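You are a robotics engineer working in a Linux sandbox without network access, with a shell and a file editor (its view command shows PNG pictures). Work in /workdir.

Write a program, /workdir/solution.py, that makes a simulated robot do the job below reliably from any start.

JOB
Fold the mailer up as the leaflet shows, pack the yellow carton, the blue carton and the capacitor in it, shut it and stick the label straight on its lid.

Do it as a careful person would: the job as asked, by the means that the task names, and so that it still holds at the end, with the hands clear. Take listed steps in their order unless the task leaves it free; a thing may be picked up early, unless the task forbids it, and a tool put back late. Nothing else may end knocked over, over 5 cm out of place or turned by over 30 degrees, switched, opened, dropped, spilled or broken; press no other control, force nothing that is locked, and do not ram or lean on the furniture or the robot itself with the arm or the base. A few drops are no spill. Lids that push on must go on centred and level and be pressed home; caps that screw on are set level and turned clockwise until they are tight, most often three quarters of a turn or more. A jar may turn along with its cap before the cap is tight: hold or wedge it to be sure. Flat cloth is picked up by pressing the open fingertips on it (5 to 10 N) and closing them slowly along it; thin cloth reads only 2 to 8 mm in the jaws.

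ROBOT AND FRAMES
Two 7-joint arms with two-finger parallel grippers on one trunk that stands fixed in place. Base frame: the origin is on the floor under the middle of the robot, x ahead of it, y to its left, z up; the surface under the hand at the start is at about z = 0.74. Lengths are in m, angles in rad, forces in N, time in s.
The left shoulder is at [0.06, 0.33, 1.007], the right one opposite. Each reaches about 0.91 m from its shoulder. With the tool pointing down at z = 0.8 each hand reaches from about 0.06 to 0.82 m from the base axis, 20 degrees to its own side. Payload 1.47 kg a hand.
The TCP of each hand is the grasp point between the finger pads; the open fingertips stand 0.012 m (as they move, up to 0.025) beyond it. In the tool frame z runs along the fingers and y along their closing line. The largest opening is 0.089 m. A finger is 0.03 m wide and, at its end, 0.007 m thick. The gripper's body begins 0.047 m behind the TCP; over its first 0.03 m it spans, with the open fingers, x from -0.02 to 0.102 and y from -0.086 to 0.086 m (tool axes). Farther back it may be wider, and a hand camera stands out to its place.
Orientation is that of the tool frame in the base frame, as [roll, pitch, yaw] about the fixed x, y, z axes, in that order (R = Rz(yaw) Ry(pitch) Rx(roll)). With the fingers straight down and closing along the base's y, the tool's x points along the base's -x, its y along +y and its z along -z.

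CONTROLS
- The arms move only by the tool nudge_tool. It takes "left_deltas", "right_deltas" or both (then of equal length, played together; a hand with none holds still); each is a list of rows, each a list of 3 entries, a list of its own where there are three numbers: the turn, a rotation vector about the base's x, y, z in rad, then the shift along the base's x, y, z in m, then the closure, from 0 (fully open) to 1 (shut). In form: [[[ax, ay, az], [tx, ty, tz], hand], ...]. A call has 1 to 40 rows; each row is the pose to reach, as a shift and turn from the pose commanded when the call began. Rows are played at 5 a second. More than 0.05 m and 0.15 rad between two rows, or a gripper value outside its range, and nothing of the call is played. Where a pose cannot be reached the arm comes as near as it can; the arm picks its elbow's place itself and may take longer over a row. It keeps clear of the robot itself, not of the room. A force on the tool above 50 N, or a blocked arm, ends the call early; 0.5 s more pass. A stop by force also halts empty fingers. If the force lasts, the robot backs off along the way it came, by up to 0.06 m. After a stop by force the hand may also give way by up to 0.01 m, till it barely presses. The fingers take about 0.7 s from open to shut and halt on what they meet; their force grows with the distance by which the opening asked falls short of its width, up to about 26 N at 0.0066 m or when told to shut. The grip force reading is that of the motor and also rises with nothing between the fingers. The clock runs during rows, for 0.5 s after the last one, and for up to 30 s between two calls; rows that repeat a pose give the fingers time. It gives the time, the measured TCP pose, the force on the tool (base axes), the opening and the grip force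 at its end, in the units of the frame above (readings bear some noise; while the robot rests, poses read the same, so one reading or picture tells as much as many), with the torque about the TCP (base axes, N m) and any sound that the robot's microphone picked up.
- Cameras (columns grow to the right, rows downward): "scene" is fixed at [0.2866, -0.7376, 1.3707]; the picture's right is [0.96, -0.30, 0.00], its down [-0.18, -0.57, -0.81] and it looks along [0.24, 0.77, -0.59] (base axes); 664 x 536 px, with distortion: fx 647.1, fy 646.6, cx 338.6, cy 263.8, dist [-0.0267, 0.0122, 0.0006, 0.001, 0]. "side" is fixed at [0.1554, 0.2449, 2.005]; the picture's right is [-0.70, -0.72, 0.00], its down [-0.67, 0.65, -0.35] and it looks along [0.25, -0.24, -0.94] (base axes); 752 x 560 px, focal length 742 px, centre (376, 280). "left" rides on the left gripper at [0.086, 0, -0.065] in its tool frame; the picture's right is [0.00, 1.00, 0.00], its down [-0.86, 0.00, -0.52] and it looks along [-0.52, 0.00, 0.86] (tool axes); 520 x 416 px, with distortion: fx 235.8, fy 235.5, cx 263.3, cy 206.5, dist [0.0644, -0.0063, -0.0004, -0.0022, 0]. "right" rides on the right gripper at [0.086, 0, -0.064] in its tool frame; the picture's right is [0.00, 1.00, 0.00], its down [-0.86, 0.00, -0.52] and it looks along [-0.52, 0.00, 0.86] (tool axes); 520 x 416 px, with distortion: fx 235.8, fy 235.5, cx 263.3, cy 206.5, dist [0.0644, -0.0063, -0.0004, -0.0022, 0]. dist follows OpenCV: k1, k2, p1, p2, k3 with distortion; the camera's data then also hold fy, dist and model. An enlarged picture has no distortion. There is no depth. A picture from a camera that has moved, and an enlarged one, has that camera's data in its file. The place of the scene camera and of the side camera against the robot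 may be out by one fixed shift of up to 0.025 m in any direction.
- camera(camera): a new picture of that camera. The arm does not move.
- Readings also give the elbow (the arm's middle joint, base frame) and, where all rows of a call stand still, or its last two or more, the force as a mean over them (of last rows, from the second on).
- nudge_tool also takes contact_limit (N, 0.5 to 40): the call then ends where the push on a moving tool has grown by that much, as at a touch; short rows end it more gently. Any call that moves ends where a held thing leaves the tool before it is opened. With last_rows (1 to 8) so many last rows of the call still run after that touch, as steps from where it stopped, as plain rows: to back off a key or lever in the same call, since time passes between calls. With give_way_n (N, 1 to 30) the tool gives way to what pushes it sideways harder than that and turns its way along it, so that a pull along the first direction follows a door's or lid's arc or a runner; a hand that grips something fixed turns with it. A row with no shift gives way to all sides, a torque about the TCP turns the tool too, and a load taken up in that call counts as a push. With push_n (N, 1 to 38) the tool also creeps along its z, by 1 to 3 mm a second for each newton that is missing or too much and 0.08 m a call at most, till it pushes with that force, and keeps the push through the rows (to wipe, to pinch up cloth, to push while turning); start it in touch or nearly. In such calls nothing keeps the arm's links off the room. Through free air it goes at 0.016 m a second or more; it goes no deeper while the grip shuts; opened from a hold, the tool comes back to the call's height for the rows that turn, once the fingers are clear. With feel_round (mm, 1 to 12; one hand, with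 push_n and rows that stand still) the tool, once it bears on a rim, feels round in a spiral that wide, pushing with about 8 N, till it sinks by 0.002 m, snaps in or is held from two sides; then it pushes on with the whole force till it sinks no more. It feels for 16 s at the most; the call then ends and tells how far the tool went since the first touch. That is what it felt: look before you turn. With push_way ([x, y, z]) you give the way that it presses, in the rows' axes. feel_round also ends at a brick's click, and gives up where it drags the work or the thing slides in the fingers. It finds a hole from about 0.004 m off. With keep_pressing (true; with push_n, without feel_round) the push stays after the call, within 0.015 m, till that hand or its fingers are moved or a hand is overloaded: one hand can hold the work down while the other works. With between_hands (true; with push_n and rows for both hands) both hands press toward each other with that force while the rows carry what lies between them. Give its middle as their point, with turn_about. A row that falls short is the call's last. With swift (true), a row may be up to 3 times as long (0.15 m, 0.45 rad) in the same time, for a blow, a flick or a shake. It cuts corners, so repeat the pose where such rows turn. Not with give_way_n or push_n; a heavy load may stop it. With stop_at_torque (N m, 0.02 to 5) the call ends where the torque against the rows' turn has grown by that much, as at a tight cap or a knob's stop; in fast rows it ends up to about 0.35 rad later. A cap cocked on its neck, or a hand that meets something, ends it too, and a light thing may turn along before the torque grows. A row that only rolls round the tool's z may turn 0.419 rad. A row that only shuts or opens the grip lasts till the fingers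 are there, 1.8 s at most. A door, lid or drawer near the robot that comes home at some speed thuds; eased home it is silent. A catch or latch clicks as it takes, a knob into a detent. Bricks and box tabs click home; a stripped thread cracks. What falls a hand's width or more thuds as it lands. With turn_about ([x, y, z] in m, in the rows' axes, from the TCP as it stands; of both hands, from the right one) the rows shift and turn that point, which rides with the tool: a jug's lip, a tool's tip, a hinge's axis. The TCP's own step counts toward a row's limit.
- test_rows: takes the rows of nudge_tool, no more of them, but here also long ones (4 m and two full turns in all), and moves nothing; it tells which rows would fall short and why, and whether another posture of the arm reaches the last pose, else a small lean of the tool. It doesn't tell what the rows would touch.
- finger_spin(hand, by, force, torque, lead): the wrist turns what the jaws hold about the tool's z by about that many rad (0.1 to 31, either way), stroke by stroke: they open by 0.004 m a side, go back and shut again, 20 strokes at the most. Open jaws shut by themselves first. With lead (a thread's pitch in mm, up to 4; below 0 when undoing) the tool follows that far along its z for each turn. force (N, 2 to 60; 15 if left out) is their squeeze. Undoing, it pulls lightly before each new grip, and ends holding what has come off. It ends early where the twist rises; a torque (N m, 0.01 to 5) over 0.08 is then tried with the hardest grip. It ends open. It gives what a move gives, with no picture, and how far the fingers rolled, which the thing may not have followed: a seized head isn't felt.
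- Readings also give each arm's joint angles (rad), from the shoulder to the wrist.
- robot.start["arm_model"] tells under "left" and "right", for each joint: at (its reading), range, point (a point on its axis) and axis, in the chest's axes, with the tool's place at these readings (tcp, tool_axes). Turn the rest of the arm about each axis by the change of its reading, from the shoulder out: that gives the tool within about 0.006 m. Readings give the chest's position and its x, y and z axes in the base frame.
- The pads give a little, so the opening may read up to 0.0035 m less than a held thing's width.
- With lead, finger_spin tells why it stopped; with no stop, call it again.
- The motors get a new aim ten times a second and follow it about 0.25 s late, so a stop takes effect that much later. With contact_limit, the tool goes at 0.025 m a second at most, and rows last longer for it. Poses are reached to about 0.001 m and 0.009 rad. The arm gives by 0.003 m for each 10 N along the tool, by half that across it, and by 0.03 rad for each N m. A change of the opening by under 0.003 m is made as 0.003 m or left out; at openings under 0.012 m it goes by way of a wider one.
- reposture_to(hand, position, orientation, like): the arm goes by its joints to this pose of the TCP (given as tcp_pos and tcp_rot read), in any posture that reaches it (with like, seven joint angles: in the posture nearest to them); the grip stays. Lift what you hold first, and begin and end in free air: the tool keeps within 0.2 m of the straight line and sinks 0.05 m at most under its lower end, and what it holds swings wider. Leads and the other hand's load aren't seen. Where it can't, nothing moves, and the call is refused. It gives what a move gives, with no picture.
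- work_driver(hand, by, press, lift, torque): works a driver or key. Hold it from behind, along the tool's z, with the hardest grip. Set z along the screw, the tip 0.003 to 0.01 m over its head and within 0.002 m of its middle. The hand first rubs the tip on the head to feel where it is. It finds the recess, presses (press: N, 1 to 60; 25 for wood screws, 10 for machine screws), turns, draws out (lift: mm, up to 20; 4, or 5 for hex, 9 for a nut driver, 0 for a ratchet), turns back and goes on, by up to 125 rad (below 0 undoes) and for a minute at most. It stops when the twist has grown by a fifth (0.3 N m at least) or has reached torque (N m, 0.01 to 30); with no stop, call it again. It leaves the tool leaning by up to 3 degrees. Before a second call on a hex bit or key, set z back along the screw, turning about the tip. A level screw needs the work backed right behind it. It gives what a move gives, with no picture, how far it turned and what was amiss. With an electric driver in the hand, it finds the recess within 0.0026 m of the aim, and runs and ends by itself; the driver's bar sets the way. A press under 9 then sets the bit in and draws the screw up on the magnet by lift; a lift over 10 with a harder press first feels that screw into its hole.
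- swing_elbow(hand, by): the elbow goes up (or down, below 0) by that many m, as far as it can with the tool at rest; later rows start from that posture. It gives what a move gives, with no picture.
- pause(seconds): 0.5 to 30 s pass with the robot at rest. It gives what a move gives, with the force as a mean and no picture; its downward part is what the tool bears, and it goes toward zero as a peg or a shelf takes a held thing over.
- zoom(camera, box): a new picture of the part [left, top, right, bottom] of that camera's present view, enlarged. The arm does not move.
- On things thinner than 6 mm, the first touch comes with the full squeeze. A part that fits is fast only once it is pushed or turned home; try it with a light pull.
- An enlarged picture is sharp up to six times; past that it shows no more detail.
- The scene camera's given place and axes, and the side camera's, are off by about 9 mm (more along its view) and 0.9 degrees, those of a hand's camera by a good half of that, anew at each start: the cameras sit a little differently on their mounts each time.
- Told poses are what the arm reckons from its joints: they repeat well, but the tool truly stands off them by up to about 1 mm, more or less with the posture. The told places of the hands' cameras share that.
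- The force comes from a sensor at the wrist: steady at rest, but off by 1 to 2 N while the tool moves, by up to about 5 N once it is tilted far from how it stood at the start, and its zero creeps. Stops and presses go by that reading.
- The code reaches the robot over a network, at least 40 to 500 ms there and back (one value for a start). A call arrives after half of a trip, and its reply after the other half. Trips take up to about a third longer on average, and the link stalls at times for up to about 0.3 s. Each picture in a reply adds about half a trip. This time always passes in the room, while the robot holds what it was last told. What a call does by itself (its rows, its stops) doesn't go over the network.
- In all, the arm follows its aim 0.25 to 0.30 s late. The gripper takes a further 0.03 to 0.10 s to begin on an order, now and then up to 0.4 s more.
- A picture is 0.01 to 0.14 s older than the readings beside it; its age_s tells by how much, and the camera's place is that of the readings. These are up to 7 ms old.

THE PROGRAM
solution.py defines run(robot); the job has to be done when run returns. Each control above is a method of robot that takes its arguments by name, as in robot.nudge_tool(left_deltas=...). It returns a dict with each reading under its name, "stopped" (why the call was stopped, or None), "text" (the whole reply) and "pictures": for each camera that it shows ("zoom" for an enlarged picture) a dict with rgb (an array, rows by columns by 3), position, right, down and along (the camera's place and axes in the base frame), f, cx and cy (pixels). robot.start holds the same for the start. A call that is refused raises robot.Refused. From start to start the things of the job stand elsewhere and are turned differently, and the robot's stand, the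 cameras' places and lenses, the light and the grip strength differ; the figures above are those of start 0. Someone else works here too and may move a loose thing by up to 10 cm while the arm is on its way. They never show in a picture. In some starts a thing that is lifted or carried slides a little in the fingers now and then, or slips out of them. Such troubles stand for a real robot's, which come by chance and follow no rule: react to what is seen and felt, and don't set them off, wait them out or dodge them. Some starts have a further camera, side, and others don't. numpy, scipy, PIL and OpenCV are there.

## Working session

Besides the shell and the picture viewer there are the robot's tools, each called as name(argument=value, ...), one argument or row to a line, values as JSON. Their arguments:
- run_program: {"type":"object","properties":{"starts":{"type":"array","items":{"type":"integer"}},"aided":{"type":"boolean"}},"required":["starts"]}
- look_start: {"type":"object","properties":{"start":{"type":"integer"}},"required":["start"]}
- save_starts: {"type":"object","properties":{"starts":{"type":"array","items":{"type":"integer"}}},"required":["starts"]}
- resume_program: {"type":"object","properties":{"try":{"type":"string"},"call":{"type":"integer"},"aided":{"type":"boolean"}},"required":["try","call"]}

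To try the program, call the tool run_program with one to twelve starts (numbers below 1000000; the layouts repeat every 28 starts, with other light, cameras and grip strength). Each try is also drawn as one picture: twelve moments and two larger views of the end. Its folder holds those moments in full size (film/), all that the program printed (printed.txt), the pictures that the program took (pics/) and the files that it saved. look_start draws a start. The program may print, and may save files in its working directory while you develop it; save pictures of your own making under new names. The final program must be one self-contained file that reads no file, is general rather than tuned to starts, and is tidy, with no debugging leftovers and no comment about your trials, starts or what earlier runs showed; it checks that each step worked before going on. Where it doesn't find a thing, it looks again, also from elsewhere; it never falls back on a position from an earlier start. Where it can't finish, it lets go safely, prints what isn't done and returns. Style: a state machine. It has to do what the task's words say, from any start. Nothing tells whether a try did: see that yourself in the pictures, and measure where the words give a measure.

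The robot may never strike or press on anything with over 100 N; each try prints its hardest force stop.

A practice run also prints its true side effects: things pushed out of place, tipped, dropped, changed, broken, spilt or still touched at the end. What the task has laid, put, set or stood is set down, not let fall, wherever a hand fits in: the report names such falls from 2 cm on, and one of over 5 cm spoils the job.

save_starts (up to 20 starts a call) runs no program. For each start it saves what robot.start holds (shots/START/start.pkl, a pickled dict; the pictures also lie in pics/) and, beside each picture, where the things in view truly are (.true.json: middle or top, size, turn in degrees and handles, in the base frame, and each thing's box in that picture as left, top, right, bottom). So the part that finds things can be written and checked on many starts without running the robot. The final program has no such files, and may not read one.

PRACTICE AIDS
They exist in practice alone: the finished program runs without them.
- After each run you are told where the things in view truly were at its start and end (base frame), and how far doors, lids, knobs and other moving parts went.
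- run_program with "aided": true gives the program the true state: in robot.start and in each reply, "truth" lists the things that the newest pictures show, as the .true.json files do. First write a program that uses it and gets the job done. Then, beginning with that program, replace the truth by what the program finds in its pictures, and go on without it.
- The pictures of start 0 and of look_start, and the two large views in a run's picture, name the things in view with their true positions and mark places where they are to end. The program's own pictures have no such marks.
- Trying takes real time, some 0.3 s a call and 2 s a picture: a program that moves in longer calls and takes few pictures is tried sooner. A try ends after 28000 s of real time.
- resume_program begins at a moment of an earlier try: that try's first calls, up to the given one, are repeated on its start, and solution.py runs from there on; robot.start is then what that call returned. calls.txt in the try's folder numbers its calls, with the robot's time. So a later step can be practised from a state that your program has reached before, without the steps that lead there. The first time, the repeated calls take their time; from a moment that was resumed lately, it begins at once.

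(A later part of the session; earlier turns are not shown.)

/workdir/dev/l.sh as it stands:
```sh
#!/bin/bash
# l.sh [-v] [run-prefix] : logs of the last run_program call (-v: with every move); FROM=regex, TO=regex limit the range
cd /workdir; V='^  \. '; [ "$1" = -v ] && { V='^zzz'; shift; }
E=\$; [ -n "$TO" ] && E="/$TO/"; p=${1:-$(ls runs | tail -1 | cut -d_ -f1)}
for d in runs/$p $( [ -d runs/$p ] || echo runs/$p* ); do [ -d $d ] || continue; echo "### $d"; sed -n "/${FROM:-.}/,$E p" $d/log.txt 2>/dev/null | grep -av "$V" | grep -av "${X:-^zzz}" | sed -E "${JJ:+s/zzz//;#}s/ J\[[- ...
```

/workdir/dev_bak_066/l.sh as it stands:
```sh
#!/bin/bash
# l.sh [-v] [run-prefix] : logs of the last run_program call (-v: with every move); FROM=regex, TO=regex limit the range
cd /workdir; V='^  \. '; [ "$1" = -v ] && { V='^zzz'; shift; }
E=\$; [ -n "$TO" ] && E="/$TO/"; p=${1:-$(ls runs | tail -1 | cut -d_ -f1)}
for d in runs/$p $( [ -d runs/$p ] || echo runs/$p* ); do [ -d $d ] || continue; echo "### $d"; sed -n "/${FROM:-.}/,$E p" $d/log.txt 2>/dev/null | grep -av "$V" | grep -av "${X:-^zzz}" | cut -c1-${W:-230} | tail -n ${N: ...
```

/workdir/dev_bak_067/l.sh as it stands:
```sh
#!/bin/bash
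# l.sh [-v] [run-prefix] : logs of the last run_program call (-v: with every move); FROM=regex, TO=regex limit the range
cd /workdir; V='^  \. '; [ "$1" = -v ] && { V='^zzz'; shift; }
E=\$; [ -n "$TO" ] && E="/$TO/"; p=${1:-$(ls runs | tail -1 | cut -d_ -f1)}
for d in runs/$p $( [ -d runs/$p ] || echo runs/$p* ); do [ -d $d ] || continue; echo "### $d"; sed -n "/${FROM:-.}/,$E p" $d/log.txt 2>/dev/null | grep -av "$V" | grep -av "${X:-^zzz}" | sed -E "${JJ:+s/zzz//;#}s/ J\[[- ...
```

```bash
cd /workdir && JJ=1 FROM='== crease' W=330 dev/l.sh -v 070_start9 | head -40; grep -a '== align' runs/070*/log.txt | cut -c1-200
```

```text
### runs/070_start9
== crease call 119 t266 real327 J [-29,-11,36,124,28,52,88] [-20,8,45,109,10,50,102]
  . 120 t268 pin l [-227.7,-95.3,260.2] [0.1,0.1,0.4] g0.0 J[-33,-17,34,122,10,73,93] r [231.8,-78.4,260.8] [-0,-0.2,0.1] g0.0 J[-21,1,41,107,-1,72,104] | 
  . repo 121 r 1 [-21,1,41,107,-1,72,104] [116,-21,-86,106,-21,76,-134] 5.5s
  * 122 t277 pin l [-227.9,-95.2,260.1] [0.1,-0,0.4] g0.0 J[-33,-17,34,122,10,73,93] r [151.6,-18.5,205.6] [-0.1,0.1,0.2] g0.0 J[156,-98,-52,93,-92,118,-175] | right hand : row 13 (row 13: joint 7 at its end (1 is at the shoulder); short by 0.006 m and 0.07 rad)
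  * 123 t278 pin l [-227.9,-95.2,260.1] [0,0,0.6] g0.0 J[-33,-17,34,122,10,73,93] r [151.3,-19,205.6] [-0.2,-0.1,0.1] g0.0 J[156,-98,-52,93,-92,118,-175] | right hand : row 1 (row 1: joint 7 at its end (1 is at the shoulder); short by 0.008 m and 0.105 rad)
!! crease: right hand out of reach, approached as far as the arm can: row 1 (row 1: joint 7 at its end (1 is at the shoulder); short by 0.008 m and 0.105 rad)
  . 124 t279 rest l [-227.9,-95.2,260.1] [0.1,-0,0.4] g0.0 J[-33,-17,34,122,10,73,93] | 
  * 125 t280 back_out r [156.5,-19.1,226.5] [-0,-0.4,-0.1] g0.0 J[155,-93,-53,91,-88,118,-175] | right hand : row 2 (row 2: joint 7 at its end (1 is at the shoulder); short by 0.024 m and 0.0 rad)
  * 126 t281 back_out r [158.5,-20.2,241.6] [-0.1,-0.6,-0.1] g0.0 J[157,-93,-50,89,-89,120,-175] | right hand : row 1 (row 1: joint 7 at its end (1 is at the shoulder); short by 0.007 m and 0.0 rad)
  * 127 t282 back_out r [162,-19.5,250.2] [-0.2,-0.2,0.1] g0.0 J[157,-92,-50,88,-88,121,-175] | right hand : row 1 (row 1: joint 7 at its end (1 is at the shoulder); short by 0.021 m and 0.0 rad)
  . 128 t285 rest r [231.9,-78.9,260.1] [-0.2,-0.1,-0.2] g0.0 J[147,-89,-50,100,-81,129,-100] | 
== crease call 128 t285 real344 J [-33,-17,34,122,10,73,93] [147,-89,-50,100,-81,129,-100]
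  . 129 t286 view_from l [-227.5,-95.1,260.1] [-0,0.1,0.3] g0.0 J[-33,-17,34,122,10,73,93] r [231.8,-78.9,260.1] [-0.3,-0.3,-0.2] g0.0 J[147,-89,-50,100,-81,129,-100] | 
  . repo 130 r 0 [147,-89,-50,100,-81,129,-100] [27,1,-7,107,-0,73,104] 4.8s
  . 131 t293 view_from l [-133.4,-16.7,250.6] [-0.1,0.1,0.5] g0.0 J[-28,-9,35,123,25,51,90] r [137.5,-6.7,251.7] [-0.1,-0.7,0.5] g0.0 J[27,6,-5,107,19,51,96] | 
  look 133 lr sup 0.98 err [-0.1,-1.2,0.1] F=-2/0 B=0/0 moved [0,-0.2,0.1]
  . 134 t295 pin l [-227.7,-94.5,259.9] [-0.1,0,0.5] g0.0 J[-34,-17,35,122,10,73,93] r [232.9,-79.3,260.4] [-0,-0.1,-0.2] g0.0 J[26,0,-6,107,0,72,103] | 
  . repo 135 r 1 [26,0,-6,107,0,72,103] [117,-21,-86,106,-21,76,-134] 5.5s
  * 136 t304 pin l [-227.9,-94,260.5] [0.2,0.1,0.4] g0.0 J[-34,-17,35,122,10,73,93] r [151.9,-18.7,204.8] [0.2,-0,0.1] g0.0 J[153,-94,-57,93,-87,114,-175] | right hand : row 13 (row 13: joint 7 at its end (1 is at the shoulder); short by 0.006 m and 0.07 rad)
  * 137 t304 pin l [-227.7,-94.2,260.4] [0.1,0.2,0.3] g0.0 J[-34,-17,35,122,10,73,93] r [151.9,-18.9,204.9] [0.1,-0.1,-0.1] g0.0 J[153,-94,-57,93,-87,114,-175] | right hand : row 1 (row 1: joint 7 at its end (1 is at the shoulder); short by 0.008 m and 0.105 rad)
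!! crease: right hand out of reach, approached as far as the arm can: row 1 (row 1: joint 7 at its end (1 is at the shoulder); short by 0.008 m and 0.105 rad)
  . 138 t306 rest l [-227.7,-94.2,260.4] [0.1,0.1,0.3] g0.0 J[-34,-17,35,122,10,73,93] | 
  * 139 t306 back_out r [157,-19.1,226.7] [0.1,-0.4,-0.1] g0.0 J[155,-94,-53,90,-88,118,-175] | right hand : row 2 (row 2: joint 7 at its end (1 is at the shoulder); short by 0.022 m and 0.0 rad)
  * 140 t307 back_out r [160.4,-19.7,241.2] [-0.1,-0.4,-0.1] g0.0 J[158,-96,-47,89,-92,123,-175] | right hand : row 1 (row 1: joint 7 at its end (1 is at the shoulder); short by 0.008 m and 0.0 rad)
  * 141 t308 back_out r [162.2,-19.6,246.7] [-0.3,-0.2,0.2] g0.0 J[158,-95,-47,88,-92,124,-175] | right hand : row 1 (row 1: joint 7 at its end (1 is at the shoulder); short by 0.025 m and 0.017 rad)
  . 142 t311 rest r [232,-78.9,259.5] [-0.1,-0.3,-0.1] g0.0 J[148,-90,-49,99,-82,130,-99] | 
== crease call 142 t311 real370 J [-34,-17,35,122,10,73,93] [148,-90,-49,99,-82,130,-99]
  . 143 t312 view_from l [-227.7,-94.2,260.4] [0.1,0.1,0.5] g0.0 J[-34,-17,35,122,10,73,93] r [231.9,-78.8,259.6] [-0.1,-0.3,-0] g0.0 J[148,-90,-49,99,-82,130,-100] | 
  . repo 144 r 0 [148,-90,-49,99,-82,130,-100] [24,1,-5,107,0,73,104] 4.8s
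  . 145 t319 view_from l [-133.6,-16.2,251] [-0.3,-0.2,0.5] g0.0 J[-29,-9,36,123,26,51,89] r [136.1,-7.9,251.6] [0.1,-0.2,0.1] g0.0 J[24,6,-2,107,18,51,96] | 
  look 147 lr sup 0.98 err [0,-1.1,0.1] F=-2/0 B=-0/0 moved [0.1,0,0]
  . 148 t321 pin l [-227.8,-94.1,260.6] [0.3,0.1,0.5] g0.0 J[-33,-17,34,122,10,73,93] r [231.3,-79.6,260.7] [-0.4,0,0.2] g0.0 J[24,0,-4,107,0,72,103] | 
  . repo 149 r 1 [24,0,-4,107,0,72,103] [116,-21,-86,106,-21,76,-134] 5.4s
  * 150 t330 pin l [-227.3,-94.3,260.1] [0.4,-0.1,0.6] g0.0 J[-33,-17,34,122,10,73,93] r [152.9,-17.7,206.9] [0.1,-0.2,0.3] g0.0 J[151,-90,-61,92,-83,110,-176] | right hand : row 13 (row 13: joint 7 at its end (1 is at the shoulder); short by 0.007 m and 0.087 rad)
!! crease: right hand out of reach, approached as far as the arm can: row 13 (row 13: joint 7 at its end (1 is at the shoulder); short by 0.007 m and 0.087 rad)
== end call 150 t330 real385
17:12:09
runs/070_start1/log.txt:== align call 15 t19 real23 J [-31,-35,38,132,21,78,87] [-15,17,32,110,-32,42,88] place [508,0,-90] edge 432.00
runs/070_start12/log.txt:== align call 15 t18 real26 J [-31,-34,37,132,21,78,87] [0,-62,34,169,20,50,59] place [528,150,-75] edge 332.00
runs/070_start12/log.txt:== align call 26 t38 real45 J [-35,-32,25,134,14,76,60] [-19,9,50,100,-7,74,80] place [528,150,-75] edge 332.00
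runs/070_start13/log.txt:== align call 15 t29 real35 J [-30,-35,37,132,21,78,87] [-22,-3,52,131,-24,35,87] place [412,70,-90] edge 336.00
runs/070_start2/log.txt:== align call 15 t26 real28 J [-31,-35,37,132,21,78,87] [-39,3,57,127,-27,36,87] place [476,70,-87] edge 384.00
runs/070_start21/log.txt:== align call 15 t20 real25 J [-31,-35,37,132,21,78,87] [-20,-57,30,166,19,52,56] place [348,60,-81] edge 184.00
runs/070_start4/log.txt:== align call 15 t18 real26 J [-31,-35,38,131,21,78,87] [-39,-17,40,142,0,35,67] place [464,-30,-96] edge 332.00
runs/070_start7/log.txt:== align call 15 t21 real28 J [-31,-35,37,132,21,78,87] [-32,-29,36,151,10,38,61] place [516,60,-84] edge 432.00
runs/070_start7/log.txt:== align call 50 t94 real95 J [-6,-24,12,130,5,74,9] [-31,-14,47,118,11,72,77] place [516,60,-84] edge 432.00
runs/070_start9/log.txt:== align call 15 t25 real28 J [-33,-35,39,131,22,78,86] [-44,-4,45,131,-13,36,76] place [568,70,-84] edge 484.00
```

```bash
cd /workdir && cat dev/plan.py
```

```text
# ---------------------------------------------------------------- room on the table
MIDDLE = np.array([0.0, 45.0, 0.0])
FRONT_EDGE = np.array([-30.0, -HALF_V - WALL, 0.0])
BLANK = [panel[3] for panel in PANELS.values()]
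# Where the hands pass below the top of an item, and below the top of the feeder, while they fold.
LOW_WORK = [rectangle(560, 80), rectangle(70, 70, -100, 225)]
HIGH_WORK = [rectangle(680, 170, 0, -28), rectangle(520, 60, 0, 80), rectangle(160, 110, -155, 222)]
# Points of the blank on which a fingertip can drag it.
HANDLES = np.array([(s * u, v, CARD) for s in (-1, 1) for u, v in
                    ((182, 20), (182, -20), (104, -78), (104, 78), (98, 168), (35, 238), (50, -85))])


def probe_points(outlines):
    """Points along the border of these outlines and, more thinly, inside them."""
    mask = cv2.morphologyEx(stamp(outlines, 0, 400), cv2.MORPH_CLOSE, disc(3))
    border = max(cv2.findContours(mask, cv2.RETR_EXTERNAL, cv2.CHAIN_APPROX_NONE)[0], key=len)[::7, 0, ::-1]
    inside = 18 * np.argwhere(cv2.erode(mask, disc(6))[::18, ::18])
    corners = cv2.convexHull(np.vstack(outlines).astype(np.float32))[:, 0]
    return np.vstack([(np.vstack([border, inside]) - len(mask) // 2) * CELL, corners])


def spread(places, points):
    """Points of the mailer's frame on the table, for an array of places (x, y, yaw)."""
    c, s = cos(places[..., 2:]), sin(places[..., 2:])
    u, v = np.asarray(points, float)[:, :2].T
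    return np.stack([places[..., :1] + c * u - s * v, places[..., 1:2] + s * u + c * v], axis=-1)


def cells_of(outlines, places):
    """The cells of the table's grid that these outlines cover at any of these places."""
    return paint([(points - GRID[0, 0])[:, ::-1] / CELL for outline in outlines
                  for points in spread(np.reshape(places, (-1, 3)), outline)], GRID.shape[:2]) > 0


def distance_to(cells):
    return np.minimum(cv2.distanceTransform((~cells).astype(np.uint8), cv2.DIST_L2, 5), 500) * CELL


def lookup(field, points):
    index = np.clip(np.round((points[..., :2] - GRID[0, 0]) / CELL).astype(int), 0, np.array(field.shape) - 1)
    return field[index[..., 0], index[..., 1]]


def lack(value, wanted):
    return np.maximum(wanted - value, 0)


def footprint(items):
    cells = np.zeros(GRID.shape[:2], bool)
    for item in items:
        cells |= cells_of([rectangle(*item.size[:2])], frame_values(item.frame))
    return cells


def drag_lean(hand, points):
    """How far a dragging hand leans toward its shoulder, for reach. Close by it leans away, so that it does not dig in."""
    return np.interp(np.linalg.norm((points - shoulder(hand))[..., :2], axis=-1), [400, 600, 720], [-20, 0, 22])


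def hand_outline(lean, gap):
    """Points round a hand as seen from above, x toward its camera, to which side it leans."""
    body = gap / 2 + 44
    points = [(0, gap / 2 + 12, 0), (-16, body, 60), (16, body, 60), (-37, 50, 80), (37, 50, 80), (0, 50, 140),
              (-55, 17, 120), (-45, 30, 210), (45, 30, 210), (70, 20, 100), (106, 20, 83), (106, 20, 118)]
    return np.array([(x * cos(lean) + z * sin(lean), s * y) for x, y, z in points for s in (-1, 1)])


def detours(first, last, spots):
    """Ways from one place (x, y, turn) to another by each of these spots, turning on the way or on the spot."""
    swing, share = last[2] - first[2], np.linspace(0, 1, 7)[1:, None]
    for early, late in ((0.5, 0.5), (0.0, 1.0)):
        a, b = (np.c_[spots, np.full(len(spots), first[2] + k * swing)][:, None] for k in (early, late))
        turning = np.linspace(0, 1, 2 + int(abs(swing) * (late - early) / 8))[1:, None]
        length = np.linalg.norm(spots - first[:2], axis=1) + np.linalg.norm(spots - last[:2], axis=1) + 50 * late
        yield length, np.concatenate([first + (a - first) * share, a + (b - a) * turning, b + (last - b) * share], axis=1)


class Table:
    """What is known of the free room on the table."""

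    def __init__(self, edge, clutter, label):
        self.edge = edge
        feeder = cells_of([FEEDER, LABEL], frame_values(label.frame))
        clutter = clutter & (GRID[..., 0] > edge + 20) & (distance_to(feeder) > 45)
        _, parts, stats, _ = cv2.connectedComponentsWithStats(clutter.astype(np.uint8))
        self.room = distance_to(clutter & (stats[parts, cv2.CC_STAT_AREA] > 250) | feeder)

    def work_place(self, mailer, items):
        """Where to fold: facing the robot, on the table, within reach and with room for the hands."""
        places = np.stack(np.meshgrid(np.arange(self.edge + 60, 640, 8), np.arange(-150, 300, 10),
                                      np.arange(-120, -50, 3)), axis=-1).reshape(-1, 3).astype(float)
        x, y, yaw = places.T
        askew = np.abs(yaw + 90 - 0.9 * np.degrees(np.arctan2(y, x)))
        cost = 1.2 * askew + 3 * lack(4, askew) + 0.1 * np.abs(y)
        cost += 4 * lack(np.abs(spread(places, [FRONT_EDGE])[:, 0, 0] - self.edge - 3), 20)
        cost += 0.6 * lack(x, 490) + 0.1 * lack(490, x) + 0.03 * np.hypot(*(places[:, :2] - mailer.frame.origin[:2]).T)
        room = lookup(self.room, spread(places, probe_points(BLANK + HIGH_WORK)))
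        cost += 3 * lack(room.min(1), 16) + 50 * (room == 0).sum(1)
        cost += 3 * lack(spread(places, [(-86, -52), (86, -52), (165, -20)])[..., 0].min(1), self.edge + 20)
        for hand, point, lean in (('left', (-62, 226), (-45, -5)), ('right', (18, 85), (28, 0))):
            tip = np.c_[spread(places, [point])[:, 0], np.full(len(x), TABLE_Z + 15)]
            pointing = Pose(UP, 0, lean).axes[:, 2]
            pointing = np.c_[spread(places * [0, 0, 1], [pointing])[:, 0], np.full(len(x), pointing[2])]
            cost += 3 * overreach(hand, tip, pointing)
        taken = distance_to(stamp(BLANK + LOW_WORK, 0, 400) > 0)
        for item in items:
            way = item.frame.origin[:2] - places[:, :2]
            local = np.c_[way[:, 0] * cos(yaw) + way[:, 1] * sin(yaw), way[:, 1] * cos(yaw) - way[:, 0] * sin(yaw)]
            cost += 5 * (lookup(taken, local + 400 + GRID[0, 0]) < 50)
        return Frame(*places[cost.argmin()])

    def route(self, start, goal, items):
        """Places through which to drag the blank: to some spot, round on that spot, and on to the goal."""
        first, last = (np.r_[frame.world(MIDDLE)[:2], frame.yaw] for frame in (start, goal))
        spots = np.vstack([(first[:2] + last[:2]) / 2, GRID[::4, ::4].reshape(-1, 2)])
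        spots = spots[(spots[:, 0] > self.edge + 90) & (spots[:, 0] < 700) & (lookup(self.room, spots) > 150)]
        outline, item_room = probe_points(BLANK) - MIDDLE[:2], distance_to(footprint(items))
        allowed = min(14, lookup(self.room, spread(first, outline)).min())
        best, short = (np.inf, None), wrap(last[2] - first[2])
        for swing in [short] + [short - 360 * np.sign(short)] * int(abs(short) > 120):
            for length, ways in detours(first, np.r_[last[:2], first[2] + swing], spots):
                points = spread(ways, outline)
                room = lookup(self.room, points)
                cost = 0.5 * abs(swing) + 0.2 * length + 4 * lack(room, allowed).max(2).sum(1) + 50 * (room == 0).sum((1, 2))
                cost += 0.03 * lack(points[..., 0], self.edge - 30).max(2).sum(1)
                cost += 0.3 * lack(lookup(item_room, points), 15).max(2).sum(1)
                if cost.min() < best[0]:
                    best = cost.min(), np.vstack([first, ways[cost.argmin()]])
        way = best[1]
        length = np.r_[0, np.cumsum(np.linalg.norm(np.diff(way, axis=0) * [1, 1, 3], axis=1) + 1e-6)]
        way = np.array([np.interp(np.linspace(0, length[-1], 2 + int(length[-1] / 10)), length, w) for w in way.T]).T
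        return np.c_[spread(way, [-MIDDLE])[:, 0], way[:, 2]]

    def stroke(self, route):
        """Poses of both hands that drag the blank along as much of its route as one hold allows."""
        points = spread(route, HANDLES)
        points = np.dstack([points, np.full(points.shape[:2], TABLE_Z + CARD)])
        usable = {}
        for hand, s in SIDES.items():
            way, lean = heading(hand, points), drag_lean(hand, points)
            pointing = np.dstack([cos(way) * sin(lean), sin(way) * sin(lean), -cos(lean)])
            camera = points[..., :2] + 90 * np.dstack([cos(way - s * 105), sin(way - s * 105)])
            usable[hand] = ((points[..., 0] > self.edge + 12) & (overreach(hand, points, pointing) == 0)
                            & (lookup(self.room, points - 75 * pointing) > 62)
                            & (lookup(self.room, points) > 25) & (lookup(self.room, camera) > 25))
        apart = points[:, :, None] - points[:, None]
        good = usable['left'][:, :, None] & usable['right'][:, None] & (apart[..., 1] > 150)
        good[np.abs(route[:, 2] - route[0, 2]) > 40] = False
        steps = np.cumprod(good, axis=0).sum(0)
        pair = np.unravel_index(np.argmax(steps + np.linalg.norm(apart[0], axis=-1) / 150 * (steps > 1)), steps.shape)
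        if steps[pair] < 2:
            raise Setback('the hands find no hold by which to drag the blank')
        stroke = {}
        for hand, k in zip(HANDS, pair):
            track = points[:steps[pair], k]
            way, lean = heading(hand, track.mean(0)), drag_lean(hand, track)
            stroke[hand] = [Pose(p, way - 90 * SIDES[hand], (-a * cos(way), -a * sin(way))) for p, a in zip(track, lean)]
        return stroke

    def parking_place(self, hand, taken, others, near):
        """A free spot for an item, easy to reach and close to `near`."""
        spots = np.dstack([GRID, np.full(GRID.shape[:2], TABLE_Z + 8)])
        cost = np.linalg.norm(GRID - near[:2], axis=2) + 30 * lack(distance_to(taken), 58)
        cost += 20 * lack(self.room, 62) + 20 * lack(GRID[..., 0], self.edge + 45)
        cost += 15 * lack(distance_to(footprint(others)), 62) + 10 * overreach(hand, spots + (spots - shoulder(hand)) * [0.04, 0.04, 0], -UP)
        return spots[np.unravel_index(cost.argmin(), cost.shape)]

    def carry_way(self, hand, start, end, tall_room):
        """Poses that take a held item low over the table to the place and spin of `end`."""
        first, last = (np.r_[pose.at[:2], pose.spin] for pose in (start, end))
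        lean = start.lean @ (cos(start.spin), sin(start.spin))
        spots = np.vstack([(first + last)[:2] / 2, GRID[::4, ::4].reshape(-1, 2)])
        best = np.inf, None
        for length, ways in detours(first, last, spots[np.linalg.norm(spots - spots[0], axis=1) < 280]):
            tips = np.dstack([ways[..., :2], np.full(ways.shape[:2], start.at[2])])
            pointing = -np.dstack([sin(lean) * cos(ways[..., 2]), sin(lean) * sin(ways[..., 2]), 0 * tips[..., 0] + cos(lean)])
            trouble = 3 * lack(lookup(tall_room, spread(ways, hand_outline(lean, start.gap))), 25).max(2)
            trouble += lack(lookup(self.room, ways), 50) + lack(ways[..., 0], self.edge + 35) + overreach(hand, tips, pointing)
            cost = 0.1 * length + trouble.sum(1) + 5 * trouble.max(1)
            if cost.min() < best[0]:
                best = cost.min(), ways[cost.argmin()]
        return [start.but(at=(x, y, start.at[2]), spin=spin, lean=(lean * cos(spin), lean * sin(spin))) for x, y, spin in best[1]]

    def grasp(self, hand, item, others, tall_room, for_packing):
        """The cost and pose of the best grasp of an item, and whether it can go into the mailer like that."""
        options, item_room = [], distance_to(footprint(others))
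        for quarter in range(4):
            width = item.size[1 - quarter % 2]
            middle = heading(hand, item.frame.origin)
            spin = middle + wrap(item.frame.yaw + 90 * quarter - middle)
            place = np.r_[item.frame.origin[:2], spin]
            fingers = spread(place, rectangle(20, width + 28))
            for lean in (PACK_LEAN, 20, 0, -20, -38, 35):
                pose = Pose(item.frame.world((0, 0, 5 + 15 * abs(sin(lean)))), spin,
                            lean * np.array([cos(spin), sin(spin)]), width + 16)
                outline = spread(place, hand_outline(lean, pose.gap))
                packable = width <= min(item.size[:2]) + 1 and lean in (PACK_LEAN, 20)
                cost = 0.1 * abs(lean - PACK_LEAN) + 0.02 * abs(spin - middle) + 3 * lack(168, abs(spin - middle))
                cost += 0.1 * width + 0.03 * np.linalg.norm(pose.at - shoulder(hand))
                cost += 3 * overreach(hand, pose.at, pose.axes[:, 2]) + 4 * lack(lookup(item_room, fingers).min(), 12)
                cost += 3 * lack(lookup(self.room, fingers).min(), 20) + 4 * lack(lookup(tall_room, outline).min(), 22)
                cost += 2 * lack(lookup(self.room, outline).min(), 10) * (lean > 20)
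                options.append((cost + 25 * (for_packing and not packable), pose, packable))
        return min(options, key=lambda option: option[0])
```

```bash
cd /workdir && FROM='== blue' W=260 dev/l.sh -v 070_start4 | head -50; FROM='== blue' TO='== capa' W=260 dev/l.sh -v 070_start2 | head -24
```

```text
### runs/070_start4
== blue call 204 t517 real864 J [5,30,60,88,-36,87,155] [0,-34,11,137,7,76,105]
  . 205 t522 fetch l [-347.3,40.1,87.3] [0.7,-1.1,-0.2] g56.3 | 
  item 206 blue sup 0.75 err [-2.1,-0.2,0.1]
  . 207 t523 fetch l [-348.1,40,39.5] [0.2,-0.8,0.1] g56.3 | 
  . 208 t526 fetch l [-348.5,39.9,7.2] [0.5,-0.9,0.3] g56.3 | 
  . 209 t527 fetch l [-348.7,40.5,7.8] [0.4,-0.8,-0.1] g39.9 | 
  * 210 t536 put_down l [-174.7,-14.4,34.3] [0.3,-0.3,0.1] g33.3 | stopped in row 40 (left hand): the held thing left the tool
!! blue: stopped in row 40 (left hand): the held thing left the tool; the commanded pose is now the measured one
  . 211 t538 back_out l [-174.6,-22.9,78.7] [0.2,-0.4,-0.3] g33.3 | 
  . 212 t539 rise l [-174.5,-22.2,240] [0.1,-0.1,0.3] g33.3 | 
  . 213 t541 rest l [-241.6,-79.2,260.2] [0.3,-0.5,0] g0.0 | 
  . 214 t542 rest r [218.3,-89.5,259.9] [-0.1,0.2,-0.3] g0.0 | 
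== blue call 214 t542 real892 J [-98,36,131,127,-27,80,-125] [0,-34,11,137,7,76,105]
  . 215 t543 view_from l [-241.5,-79.2,260.2] [0.5,-0.4,-0.2] g0.0 r [218.3,-89.5,259.9] [-0.1,0.2,-0.3] g0.0 | 
  . repo 216 l 0 [-98,36,131,127,-27,80,-125] [17,-21,2,128,1,73,103] 5.5s
  . 217 t551 view_from l [-102.2,-29.7,259.2] [0.3,-0.4,0] g0.0 r [100.4,-33.3,258.4] [0.2,0.9,-0.5] g0.0 | 
  look 219 lr sup 1.00 err [-0.8,-0.3,0.5] moved [0.1,0.4,0.2]
  . 220 t555 fetch l [-174.9,-14.2,88.2] [0.3,-1.1,0.2] g56.3 r [218.1,-90.4,260.1] [-0.2,0.4,-0.4] g0.0 | 
  item 221 blue sup 0.75 err [-0.6,2,-0.1]
  . 222 t556 fetch l [-178,-14.4,39.5] [0.2,-0.4,0.1] g56.3 | 
  . 223 t559 fetch l [-177.6,-14.1,7.9] [0.3,-0.7,0] g56.3 | 
  . 224 t560 fetch l [-177.9,-13.5,8.1] [0.4,-0.8,-0.3] g39.9 | 
  * 226 t573 put_down l [-250.2,-35.2,35] [0.3,-0.6,0.1] g33.3 | stopped in row 17 (left hand): the held thing left the tool
!! blue: stopped in row 17 (left hand): the held thing left the tool; the commanded pose is now the measured one
  . 227 t574 back_out l [-242,-36.7,79.3] [0.3,-0.9,-0.5] g33.3 | 
  . 228 t576 rise l [-242,-37,240.4] [0.8,-0.4,-0.4] g33.3 | 
  . 229 t577 rest l [-241,-78.8,259.6] [0.8,-0.7,-0.3] g0.0 | 
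  . 230 t578 rest r [218,-90.3,260.1] [-0,0.2,-0.4] g0.0 | 
== blue call 230 t578 real929 J [10,-21,8,128,3,73,-90] [-1,-34,12,137,7,76,104]
  . 231 t582 view_from l [-101.8,-29.6,259.3] [0.6,-0.5,-0.1] g0.0 r [100.4,-33.9,259.2] [0.1,0.9,-0.7] g0.0 | 
  look 233 lr sup 1.00 err [-0.7,-0.6,0.2] moved [0.1,-0.4,-0.2]
  . 234 t586 fetch l [-250.1,-36.6,87.6] [0.3,-0.7,0.2] g55.6 r [218.2,-89.1,260] [-0.3,-0,-0.3] g0.0 | 
  item 235 blue sup 0.81 err [-2.8,0.3,-0.9]
  . 236 t588 fetch l [-251.7,-33.3,39.6] [0.5,-1,0] g55.6 | 
  . 237 t590 fetch l [-251.8,-34.1,7.4] [0.5,-0.9,0.1] g55.6 | 
  . 238 t591 fetch l [-251.5,-33.4,8.1] [0.8,-0.6,-0.2] g32.9 | 
!! blue: the blue carton is not between the fingers
== end call 238 t591 real945
17:12:49
### runs/070_start2
== blue call 213 t558 real898 J [-73,-68,73,102,53,94,83] [7,-19,16,126,6,72,107]
  . 214 t564 fetch l [-361.7,-10.5,87.4] [0.1,-0.1,-0.4] g55.9 | 
  item 215 blue sup 0.77 err [-0.4,-1,0.4]
  . 216 t566 fetch l [-362,-12.8,39.4] [0,-0.2,-0.3] g55.9 | 
  . 217 t568 fetch l [-362.5,-12.7,7.2] [-0.1,-0.1,-0.2] g55.9 | 
  . 218 t570 fetch l [-362.5,-13.1,7.6] [0,-0.2,-0.3] g40.1 | 
  * 219 t571 put_down l [-351.4,-13,34] [0,-0.2,-0.5] g29.3 | stopped in row 5 (left hand): the held thing left the tool
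!! blue: stopped in row 5 (left hand): the held thing left the tool; the commanded pose is now the measured one
  . 220 t572 back_out l [-353.4,-6.1,78.4] [0,-0.1,-0.2] g32.9 | 
  . 221 t574 rise l [-353.4,-5.9,239.6] [0,-0.3,-0.2] g32.9 | 
  . 222 t576 rest l [-215.3,-127.8,259.7] [0.3,-0.4,-0.3] g0.0 | 
  . 223 t577 rest r [240.8,-64.5,258.6] [0.1,-0.2,0.3] g0.0 | 
== blue call 223 t577 real916 J [-57,-48,45,133,32,86,-14] [7,-19,16,126,6,72,107]
  . 224 t580 view_from l [-94.4,-44.7,258.8] [0.2,-0.1,-0.1] g0.0 r [106.3,-17.8,257] [0.2,-0.3,0] g0.0 | 
  look 226 lr sup 1.00 err [1.2,1,0.2] moved [0.1,-0.1,0.1]
  . 227 t586 fetch l [-351.5,-12.3,87.6] [-0.1,-0.1,-0.4] g55.7 r [240.3,-64.6,258.6] [-0,0.1,0.2] g0.0 | 
  item 228 blue sup 0.83 err [-0.7,-1.2,-0.4]
  . 229 t588 fetch l [-362.5,-12.3,39.6] [0.1,-0.2,-0.3] g55.7 | 
  . 230 t590 fetch l [-362.3,-12.2,7.7] [0.1,-0.3,-0.4] g55.7 | 
  . 231 t592 fetch l [-362.4,-12,8.4] [0,-0.2,-0.9] g40.1 | 
  . 233 t604 put_down l [23,-3,76.1] [0.3,-0.3,-0.9] g40.1 | 
  . 234 t607 put_down l [22.7,-3.3,11.6] [0.3,0,-1.1] g40.1 | 
  . 235 t608 put_down l [22.8,-3.4,11] [0.4,-0.3,-0.5] g46.1 | 
```

```bash
cd /workdir && JJ=1 FROM='== crease' W=330 dev/l.sh -v 070_start13 | head -16; JJ=1 FROM='== tuck' W=330 dev/l.sh -v 070_start21 | head -16;  JJ=1 W=330 dev/l.sh -v 070_start9 | grep -a -B2 -A2 '50\|force' | grep -a -B2 -A1 '^  \*' | head
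```

```text
### runs/070_start13
== crease call 46 t103 real129 J [-25,-42,28,145,41,67,74] [-18,-36,44,138,43,58,93]
  . 47 t110 pin l [-227.9,-82.3,260.1] [-0.2,-0.2,-0.2] g0.0 J[-31,-47,27,141,19,83,75] r [18.1,85.9,7.6] [0.3,0.1,-0.1] g0.0 J[8,35,30,117,23,18,9] | 
  . 48 t113 bear r [18.2,85.7,3.2] [0.4,-0.9,25.6] g0.0 J[6,36,32,118,24,16,7] | 
  . 49 t117 lift_by_friction l [-30.1,-118.4,8.5] [-0,-0.1,0.1] g88.8 J[-58,-25,105,150,49,29,96] r [18.2,85.7,3.2] [0.5,-0.9,25.8] g0.0 J[6,36,32,118,24,16,7] | 
  . 50 t120 lift_by_friction l [-29.9,-109.6,-5.1] [-1.2,-9.8,3.6] g90.0 J[-66,-27,113,148,53,28,92] r [18.2,85.8,3.2] [0.2,-0.6,25.4] g0.0 J[6,36,32,118,24,16,7] | 
  * 51 t121 lift_by_friction l [-29.6,-111.6,-4.4] [0.4,-0.6,2.7] g89.1 J[-65,-27,113,149,53,27,92] r [18.3,85.8,3.2] [0.4,-0.9,25.5] g0.0 J[6,36,32,118,24,16,7] | stopped in row 3 (left hand): the held thing left the tool
  . 52 t123 lift_by_friction l [-29.8,-112.1,-4.5] [-0.5,-0.6,2.5] g89.1 J[-64,-27,112,149,53,27,93] r [18.3,85.8,3.2] [0.2,-0.7,25.6] g0.0 J[6,36,32,118,24,16,7] | 
  * 53 t129 lift_by_friction l [-30.3,-116.3,41.6] [-0.2,-0.2,0.5] g88.8 J[-26,-34,88,160,55,17,103] r [18,86.8,3.3] [-0.3,1.1,24.8] g0.0 J[6,36,32,118,24,16,7] | B=14 Rout=3 Lout=3 M [0.3,2.7,-0.4] left hand : row 27 (row 27: the arm would meet the robot's body; short by 0.004 m and 0.07 rad)
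  * 54 t132 lift_by_friction l [-29.9,-117,30.7] [-0.3,-0.1,0.2] g88.8 J[-23,-27,77,168,-17,0,163] r [18,86.8,3.3] [-0.4,0.6,24.9] g0.0 J[6,36,32,118,24,16,7] | M [0.3,2.7,-0.4] left hand : row 3 (row 3: the arm would meet the robot's body; short by 0.012 m and 0.175 rad)
!! crease: left hand out of reach, approached as far as the arm can: row 3 (row 3: the arm would meet the robot's body; short by 0.012 m and 0.175 rad)
  . 55 t133 back_out l [-30.1,-141.2,68.9] [-0.4,-0.1,0.2] g88.8 J[8,-31,51,171,-12,13,160] r [18,86.8,3.3] [0.1,0.6,25.2] g0.0 J[6,36,32,118,24,16,7] | M [0.3,2.7,-0.4] 
  . 56 t135 rise l [-30.1,-141.5,240.2] [-0.2,-0.1,0.2] g88.8 J[26,-49,26,155,-4,50,141] r [18,86.8,3.3] [-0.4,0.8,24.8] g0.0 J[6,36,32,118,24,16,7] | M [0.3,2.7,-0.4] 
  . 57 t138 rest l [-228.8,-83.6,259.9] [-0.2,-0.1,0] g0.0 J[21,-42,-12,142,-8,80,105] r [18,86.8,3.3] [-0.1,0.6,24.8] g0.0 J[6,36,32,118,24,16,7] | M [0.3,2.7,-0.4] 
  . 58 t140 ease r [18.2,86.7,4.6] [1.3,0.4,2.9] g0.0 J[8,35,30,117,23,18,9] | M [0.3,2.7,-0.4] 
  . 59 t141 back_out r [38.9,84.9,42.4] [0.1,0.1,-0.3] g0.0 J[4,28,32,120,25,23,8] | M [0.3,2.7,-0.4] 
### runs/070_start21
== tuck call 292 t788 real1166 J [-31,-76,35,152,53,90,85] [92,2,-42,151,-48,19,-88]
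  . 293 t790 ease r [82.6,-18.1,42] [-0.1,-0.1,-1.3] g9.6 J[92,1,-42,150,-47,20,-90] | 
  . 294 t791 back_out r [82.3,-18.4,43.1] [-0.2,0.1,-0.5] g39.6 J[92,1,-42,150,-47,20,-90] | 
  . 295 t792 back_out r [82.7,-34.5,84.5] [-0.2,0.3,-0.4] g39.6 J[92,-10,-39,151,-47,31,-91] | 
  . 296 t794 rise r [82.7,-34.6,240.1] [-0.2,0,-0.4] g39.6 J[94,-29,-30,138,-38,62,-102] | 
  . 297 t796 rest r [234.8,-61.9,260.6] [-0.1,0,-0.2] g0.0 J[87,-53,-37,139,-29,87,-119] | 
  . 298 t800 pin l [-223.4,-107.3,259.7] [0,0.2,-0.1] g0.0 J[-34,-74,25,149,25,102,78] r [62.1,-52.8,62.7] [-0.1,0,-0.3] g0.0 J[87,-6,-42,158,-60,5,-80] | 
  . 299 t803 bear r [62.6,-52.9,57.7] [1.1,-0.5,10.7] g0.0 J[85,-5,-41,157,-67,3,-74] | 
  . 300 t805 view_from l [-96.1,-41.6,259.2] [0.3,0.8,-0.3] g0.0 J[-31,-76,35,152,53,89,85] r [62.5,-53,57.8] [1.3,0.5,10.6] g0.0 J[85,-5,-41,157,-67,3,-73] | 
  look 301 l sup 0.97 err [0.1,-0.8,-0.2] moved [-0.7,0.3,0.5]
  . 302 t810 fold_tuck l [-30.1,56.6,185.1] [0.1,0.1,0.2] g50.0 J[-53,-38,74,125,39,74,97] r [62.6,-53.8,57.8] [0.8,0,10.6] g0.0 J[85,-5,-41,157,-67,3,-73] | 
  . 303 t811 fold_tuck l [-30.3,56.5,184.3] [0.2,-0,0] g2.7 J[-53,-38,74,125,39,74,97] r [62.6,-53.9,57.8] [0.7,-0,10.7] g0.0 J[85,-5,-41,157,-67,3,-73] | 
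  * 304 t816 fold_tuck l [-29.9,45.7,171] [-2.3,-0.1,2.4] g3.2 J[-14,-60,82,168,7,3,160] r [62.4,-53.6,57.5] [1.4,-0.1,10.9] g0.0 J[85,-4,-41,157,-67,3,-73] | tuck=67 F=90 lid=-4 M [-0,1.8,-0.8] left hand : row 15 (row 15: the arm would meet the robot's body; short by 0.004 m and 0.07 rad)
  * 305 t817 fold_tuck l [-29.9,45.7,171] [-2.4,-0.3,2.3] g3.2 J[-14,-60,82,168,7,3,160] r [62.4,-53.6,57.5] [1.2,0,10.9] g0.0 J[85,-4,-41,157,-67,3,-73] | M [-0,1.8,-0.8] left hand : row 1 (row 1: the arm would meet the robot's body; short by 0.004 m and 0.087 rad)
  * 306 t818 fold_tuck l [-30,45.7,171] [-2.4,-0.3,2.2] g3.2 J[-14,-60,82,168,7,3,160] r [62.4,-53.6,57.5] [1.3,-0.1,10.8] g0.0 J[85,-4,-41,157,-67,3,-73] | M [-0,1.8,-0.8] left hand : row 1 (row 1: the arm would meet the robot's body; short by 0.004 m and 0.087 rad)
  . 35 t66 rise l [427.4,-95.2,241.1] [0.2,0.1,0.1] g46.0 J[-31,35,38,68,-15,92,33] | 
  . 36 t71 drag l [182.1,-19.8,6.8] [0.3,0.1,0.1] g0.0 J[-14,50,42,92,-41,49,112] r [-181.2,20.1,5.7] [0.1,0.1,0.2] g0.0 J[-17,52,31,88,-40,33,111] | 
  * 37 t75 drag l [198.3,19.8,3.8] [0.2,0.6,0.5] g0.0 J[-13,47,42,96,-37,54,112] r [-163.1,-30.9,5.1] [1,1.4,2.9] g0.0 J[-10,57,28,78,-41,31,112] | M [11.7,-9.8,11.6] stopped in row 14 (right hand): the force on the tool passed its limit at 50 N (the readings are from after the stop)
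  . 38 t76 drag l [197.6,20.4,37.6] [0.2,0.1,0.3] g0.0 J[-14,44,43,96,-35,57,110] r [-167.1,-23,37.6] [-0.2,0.3,0.2] g0.0 J[-12,53,30,81,-39,33,111] | M [10.9,-9.2,11.6] 
--
--
  . 124 t279 rest l [-227.9,-95.2,260.1] [0.1,-0,0.4] g0.0 J[-33,-17,34,122,10,73,93] | 
  * 125 t280 back_out r [156.5,-19.1,226.5] [-0,-0.4,-0.1] g0.0 J[155,-93,-53,91,-88,118,-175] | right hand : row 2 (row 2: joint 7 at its end (1 is at the shoulder); short by 0.024 m and 0.0 rad)
  * 126 t281 back_out r [158.5,-20.2,241.6] [-0.1,-0.6,-0.1] g0.0 J[157,-93,-50,89,-89,120,-175] | right hand : row 1 (row 1: joint 7 at its end (1 is at the shoulder); short by 0.007 m and 0.0 rad)
  * 127 t282 back_out r [162,-19.5,250.2] [-0.2,-0.2,0.1] g0.0 J[157,-92,-50,88,-88,121,-175] | right hand : row 1 (row 1: joint 7 at its end (1 is at the shoulder); short by 0.021 m and 0.0 rad)
```

```bash
cd /workdir && W=220 dev/l.sh -v 070_start12 | head -0; grep -a -B7 -A10 '^!! align' runs/070_start12/log.txt | sed -E 's/ J\[[-0-9,]*\]//g' | cut -c1-200;  grep -a -B12 -A12 '^!! left side' runs/070_start12/log.txt | sed -E 's/ J\[[-0-9,]*\]//g' | cut -c1-220; grep -a -B7 -A12 '^!! align' runs/070_start7/log.txt | sed -E 's/ J\[[-0-9,]*\]//g' | cut -c1-200
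```

```text
  item 15 labe sup 1.00 err [2,-0.7,0.1]
== align call 15 t18 real26 J [-31,-34,37,132,21,78,87] [0,-62,34,169,20,50,59] place [528,150,-75] edge 332.00
  . 16 t23 fetch l [-331.2,-152.2,86.9] [0.3,-0.3,0.1] g51.5 | M [-1.9,-1.3,-0] 
  item 17 yell sup 0.84 err [-2.2,0.2,-0.2]
  . 18 t25 fetch l [-331,-153.7,38.9] [0.1,-0.1,0.3] g51.5 | M [-1.9,-1.3,-0] 
  . 19 t27 fetch l [-330.9,-153.7,7.3] [0.4,-0.1,0.5] g51.5 | M [-1.9,-1.3,-0] 
  . 20 t28 fetch l [-330.6,-153.8,6.8] [0,0.1,0.4] g28.5 | M [-1.9,-1.3,-0] 
!! align: the yellow carton is not between the fingers
  . 21 t29 back_out l [-337.2,-158.2,51.7] [0.3,-0.1,0.5] g28.5 | M [-1.9,-1.3,-0] 
  . 22 t31 rise l [-337.9,-158.3,240] [-0.1,0,0.2] g28.5 | M [-1.9,-1.3,-0] 
  . 23 t34 rest l [-139.1,-333.4,259.4] [-0,-0.1,-0.2] g0.0 | M [-1.9,-1.3,-0] 
  . 24 t35 back_out r [328.6,16.8,223.4] [-0.2,0.1,-0.4] g88.9 | M [-1.9,-1.3,-0] 
  . 25 t36 rise r [328.8,17.9,240] [-0.6,0,0] g88.9 | M [-1.9,-1.3,-0] 
  . 26 t38 rest r [91,65,260.6] [0.1,-0.4,0] g0.0 | M [-1.9,-1.3,-0] 
== align call 26 t38 real45 J [-35,-32,25,134,14,76,60] [-19,9,50,100,-7,74,80] place [528,150,-75] edge 332.00
  . 27 t42 view_from l [-19.3,-99.9,250.6] [-0.6,0.1,-0.1] g0.0 r [118.6,132.7,251.2] [-0.8,0.1,0] g0.0 | M [-1.9,-1.3,-0] 
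  look 29 lr sup 0.97 err [2.1,1.4,0] moved [0.2,0,-0]
  . 30 t48 fetch l [-331.4,-154,87.1] [-0,-0.1,0.4] g51.9 r [91.1,64.9,260.3] [0.2,-0.2,-0.1] g0.0 | M [-2.1,-1.4,-0] 
  . 179 t459 view_from l [-95,-42.9,258.5] [-0.8,0.1,0] g0.0 r [44.7,-51.8,33.5] [0.6,0.7,11.1] g3.1 | 
  look 180 l sup 1.00 err [3,-1.7,0.2] Lfe=85/87 Lbe=86/84 moved [2.2,-0.2,0.2]
== left side call 180 t459 real667 J [3,-24,2,137,17,50,100] [33,33,9,107,22,30,103]
  . 181 t465 raise_side l [-243.8,0.2,70.7] [-0.6,-0.4,0.5] g0.0 r [42.4,-51.9,33.4] [0.3,0.8,11.4] g3.1 | M [-3,1.7,-0.2] 
  . 182 t466 ease r [41.6,-51.5,33.3] [1,0.4,3.1] g2.7 | M [-4.1,0.9,-0.2] 
  . 183 t468 raise_side l [-244.1,0.1,10.4] [-0.7,-0.6,0.7] g0.0 r [46.6,-51.9,37.6] [-0.1,0.9,0] g2.7 | B=77 M [1.9,1,-0.2] 
  . 184 t469 raise_side l [-209.1,-0.7,10.6] [-0.8,-0.3,0.5] g0.0 | M [1.9,1,-0.2] 
  . 185 t471 raise_side r [41.3,-50,36.6] [2.3,-0.6,7.4] g2.7 | M [-3.9,2.8,-0.2] 
  . 186 t473 bear r [41.1,-50.6,36.7] [-0.9,1.2,11.8] g3.1 | M [-3.9,2.8,-0.2] 
  . 187 t477 raise_side l [-236.6,-1,162.9] [-0.8,-0.2,0.6] g0.0 r [41.1,-50.6,36.7] [-1,0.9,12.3] g3.1 | M [-3.9,2.8,-0.2] 
  . 188 t481 view_from l [-51.2,-29.1,276.8] [-0.6,-0.2,0.2] g0.0 r [41.3,-50.6,36.6] [-0.4,0.7,12.4] g3.1 | M [-3.9,2.8,-0.2] 
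  look 189 l sup 0.98 err [0.9,-0.9,-0.2] Lout=-0/1 moved [-3,2,-0.4]
!! left side: the side has not stayed up
  . 190 t483 rest l [-209.4,-122,259.6] [-0.1,-0.3,-0.2] g0.0 r [44.6,-52.3,36.6] [-0.8,0.5,12.5] g3.1 | 
  . 191 t484 ease r [44.6,-52.8,36.6] [0,1,2.6] g2.7 | 
  . 192 t486 back_out r [45.6,-53.4,34.5] [-0.4,0.3,-0.1] g32.8 | F=82 
  . 193 t487 back_out r [61.3,-55.2,76.8] [-0.3,0.5,-0.2] g32.8 | 
  . 194 t489 rise r [61.5,-55,237.9] [-0.3,0.5,0] g32.8 | 
  . 195 t491 rest r [247.1,-65.5,258.6] [-0.5,0.4,0.3] g0.0 | 
== left side call 195 t491 real721 J [46,-38,-38,133,-23,80,-118] [28,6,0,100,-0,74,109]
  . 196 t495 view_from l [-94.8,-43.4,258.1] [-0.6,-0.1,0.3] g0.0 r [107.5,-21.5,256.5] [-0.6,0.9,-0.1] g0.0 | 
  look 198 lr sup 0.99 err [2.6,-0.5,-0] Lout=1/1 moved [1.6,-0.6,0.2]
  . 199 t500 hold_wall l [-211.5,-120.7,259.9] [-0.4,-0.5,0] g0.0 r [45.1,-53.9,33.2] [-0.1,0.6,0] g40.2 | M [-2.6,0.5,0] 
  . 200 t502 hold_wall r [45,-53.9,32.7] [-0.3,0.7,0] g2.7 | F=88 M [-1.9,-1.6,0] 
  . 201 t504 bear r [45.2,-53.7,32.2] [0.2,-1,12] g2.7 | M [-1.9,-1.6,0] 
  . 38 t72 put_down l [-336.7,-77.8,40.6] [-0.1,0.3,0.3] g46.1 | 
  . 39 t74 rise l [-336.9,-78,241] [-0.1,0.5,0.1] g46.1 | 
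  . 40 t79 fetch l [-260.3,-52.1,87.6] [-0.1,0.5,0] g46.1 | 
  item 41 capa sup 0.82 err [-1.3,-0.3,0.4]
  . 42 t81 fetch l [-262.8,-50.7,40.3] [0.1,0.6,0.2] g46.1 | 
  . 43 t83 fetch l [-262.8,-50.7,7.6] [0.1,0.4,0.1] g46.1 | 
  . 44 t84 fetch l [-262.7,-50.7,8.2] [-0.1,0.4,0.4] g23.2 | 
!! align: the capacitor is not between the fingers
  . 45 t85 back_out l [-266.6,-43.6,52.3] [-0.3,0.4,-0.1] g23.2 | 
  . 46 t88 rise l [-266.5,-43.9,240.7] [0.1,0.4,0] g23.2 | 
  . 47 t90 rest l [-274.9,-273,259.8] [-0.2,0.6,0] g0.0 | 
  . 48 t91 back_out r [271.8,-10.1,226.1] [0.1,0.2,0.3] g88.7 | 
  . 49 t92 rise r [271.7,-9.7,239.5] [0.4,0.3,0.2] g88.7 | 
  . 50 t94 rest r [127.3,-49.1,258.8] [0.4,0.2,-0.1] g0.0 | 
== align call 50 t94 real95 J [-6,-24,12,130,5,74,9] [-31,-14,47,118,11,72,77] place [516,60,-84] edge 432.00
  . 51 t98 view_from l [-90.7,-69.9,252.3] [-0.2,0.7,0.3] g0.0 r [145.9,61,249.8] [0.3,0.2,0.2] g0.0 | 
  look 53 lr sup 0.97 err [0.3,-0.2,-0.1] moved [-0.1,-0.1,0]
  . 54 t104 fetch l [-262.4,-50,88] [0.5,0.4,0] g46.1 r [128,-49,259.3] [0,0,0.1] g0.0 | 
  item 55 capa sup 0.00 err [94.4,-28.6,-3.6]
  . 56 t106 rise l [-262.9,-50.3,240.6] [0.4,0.8,0] g46.1 | 
```

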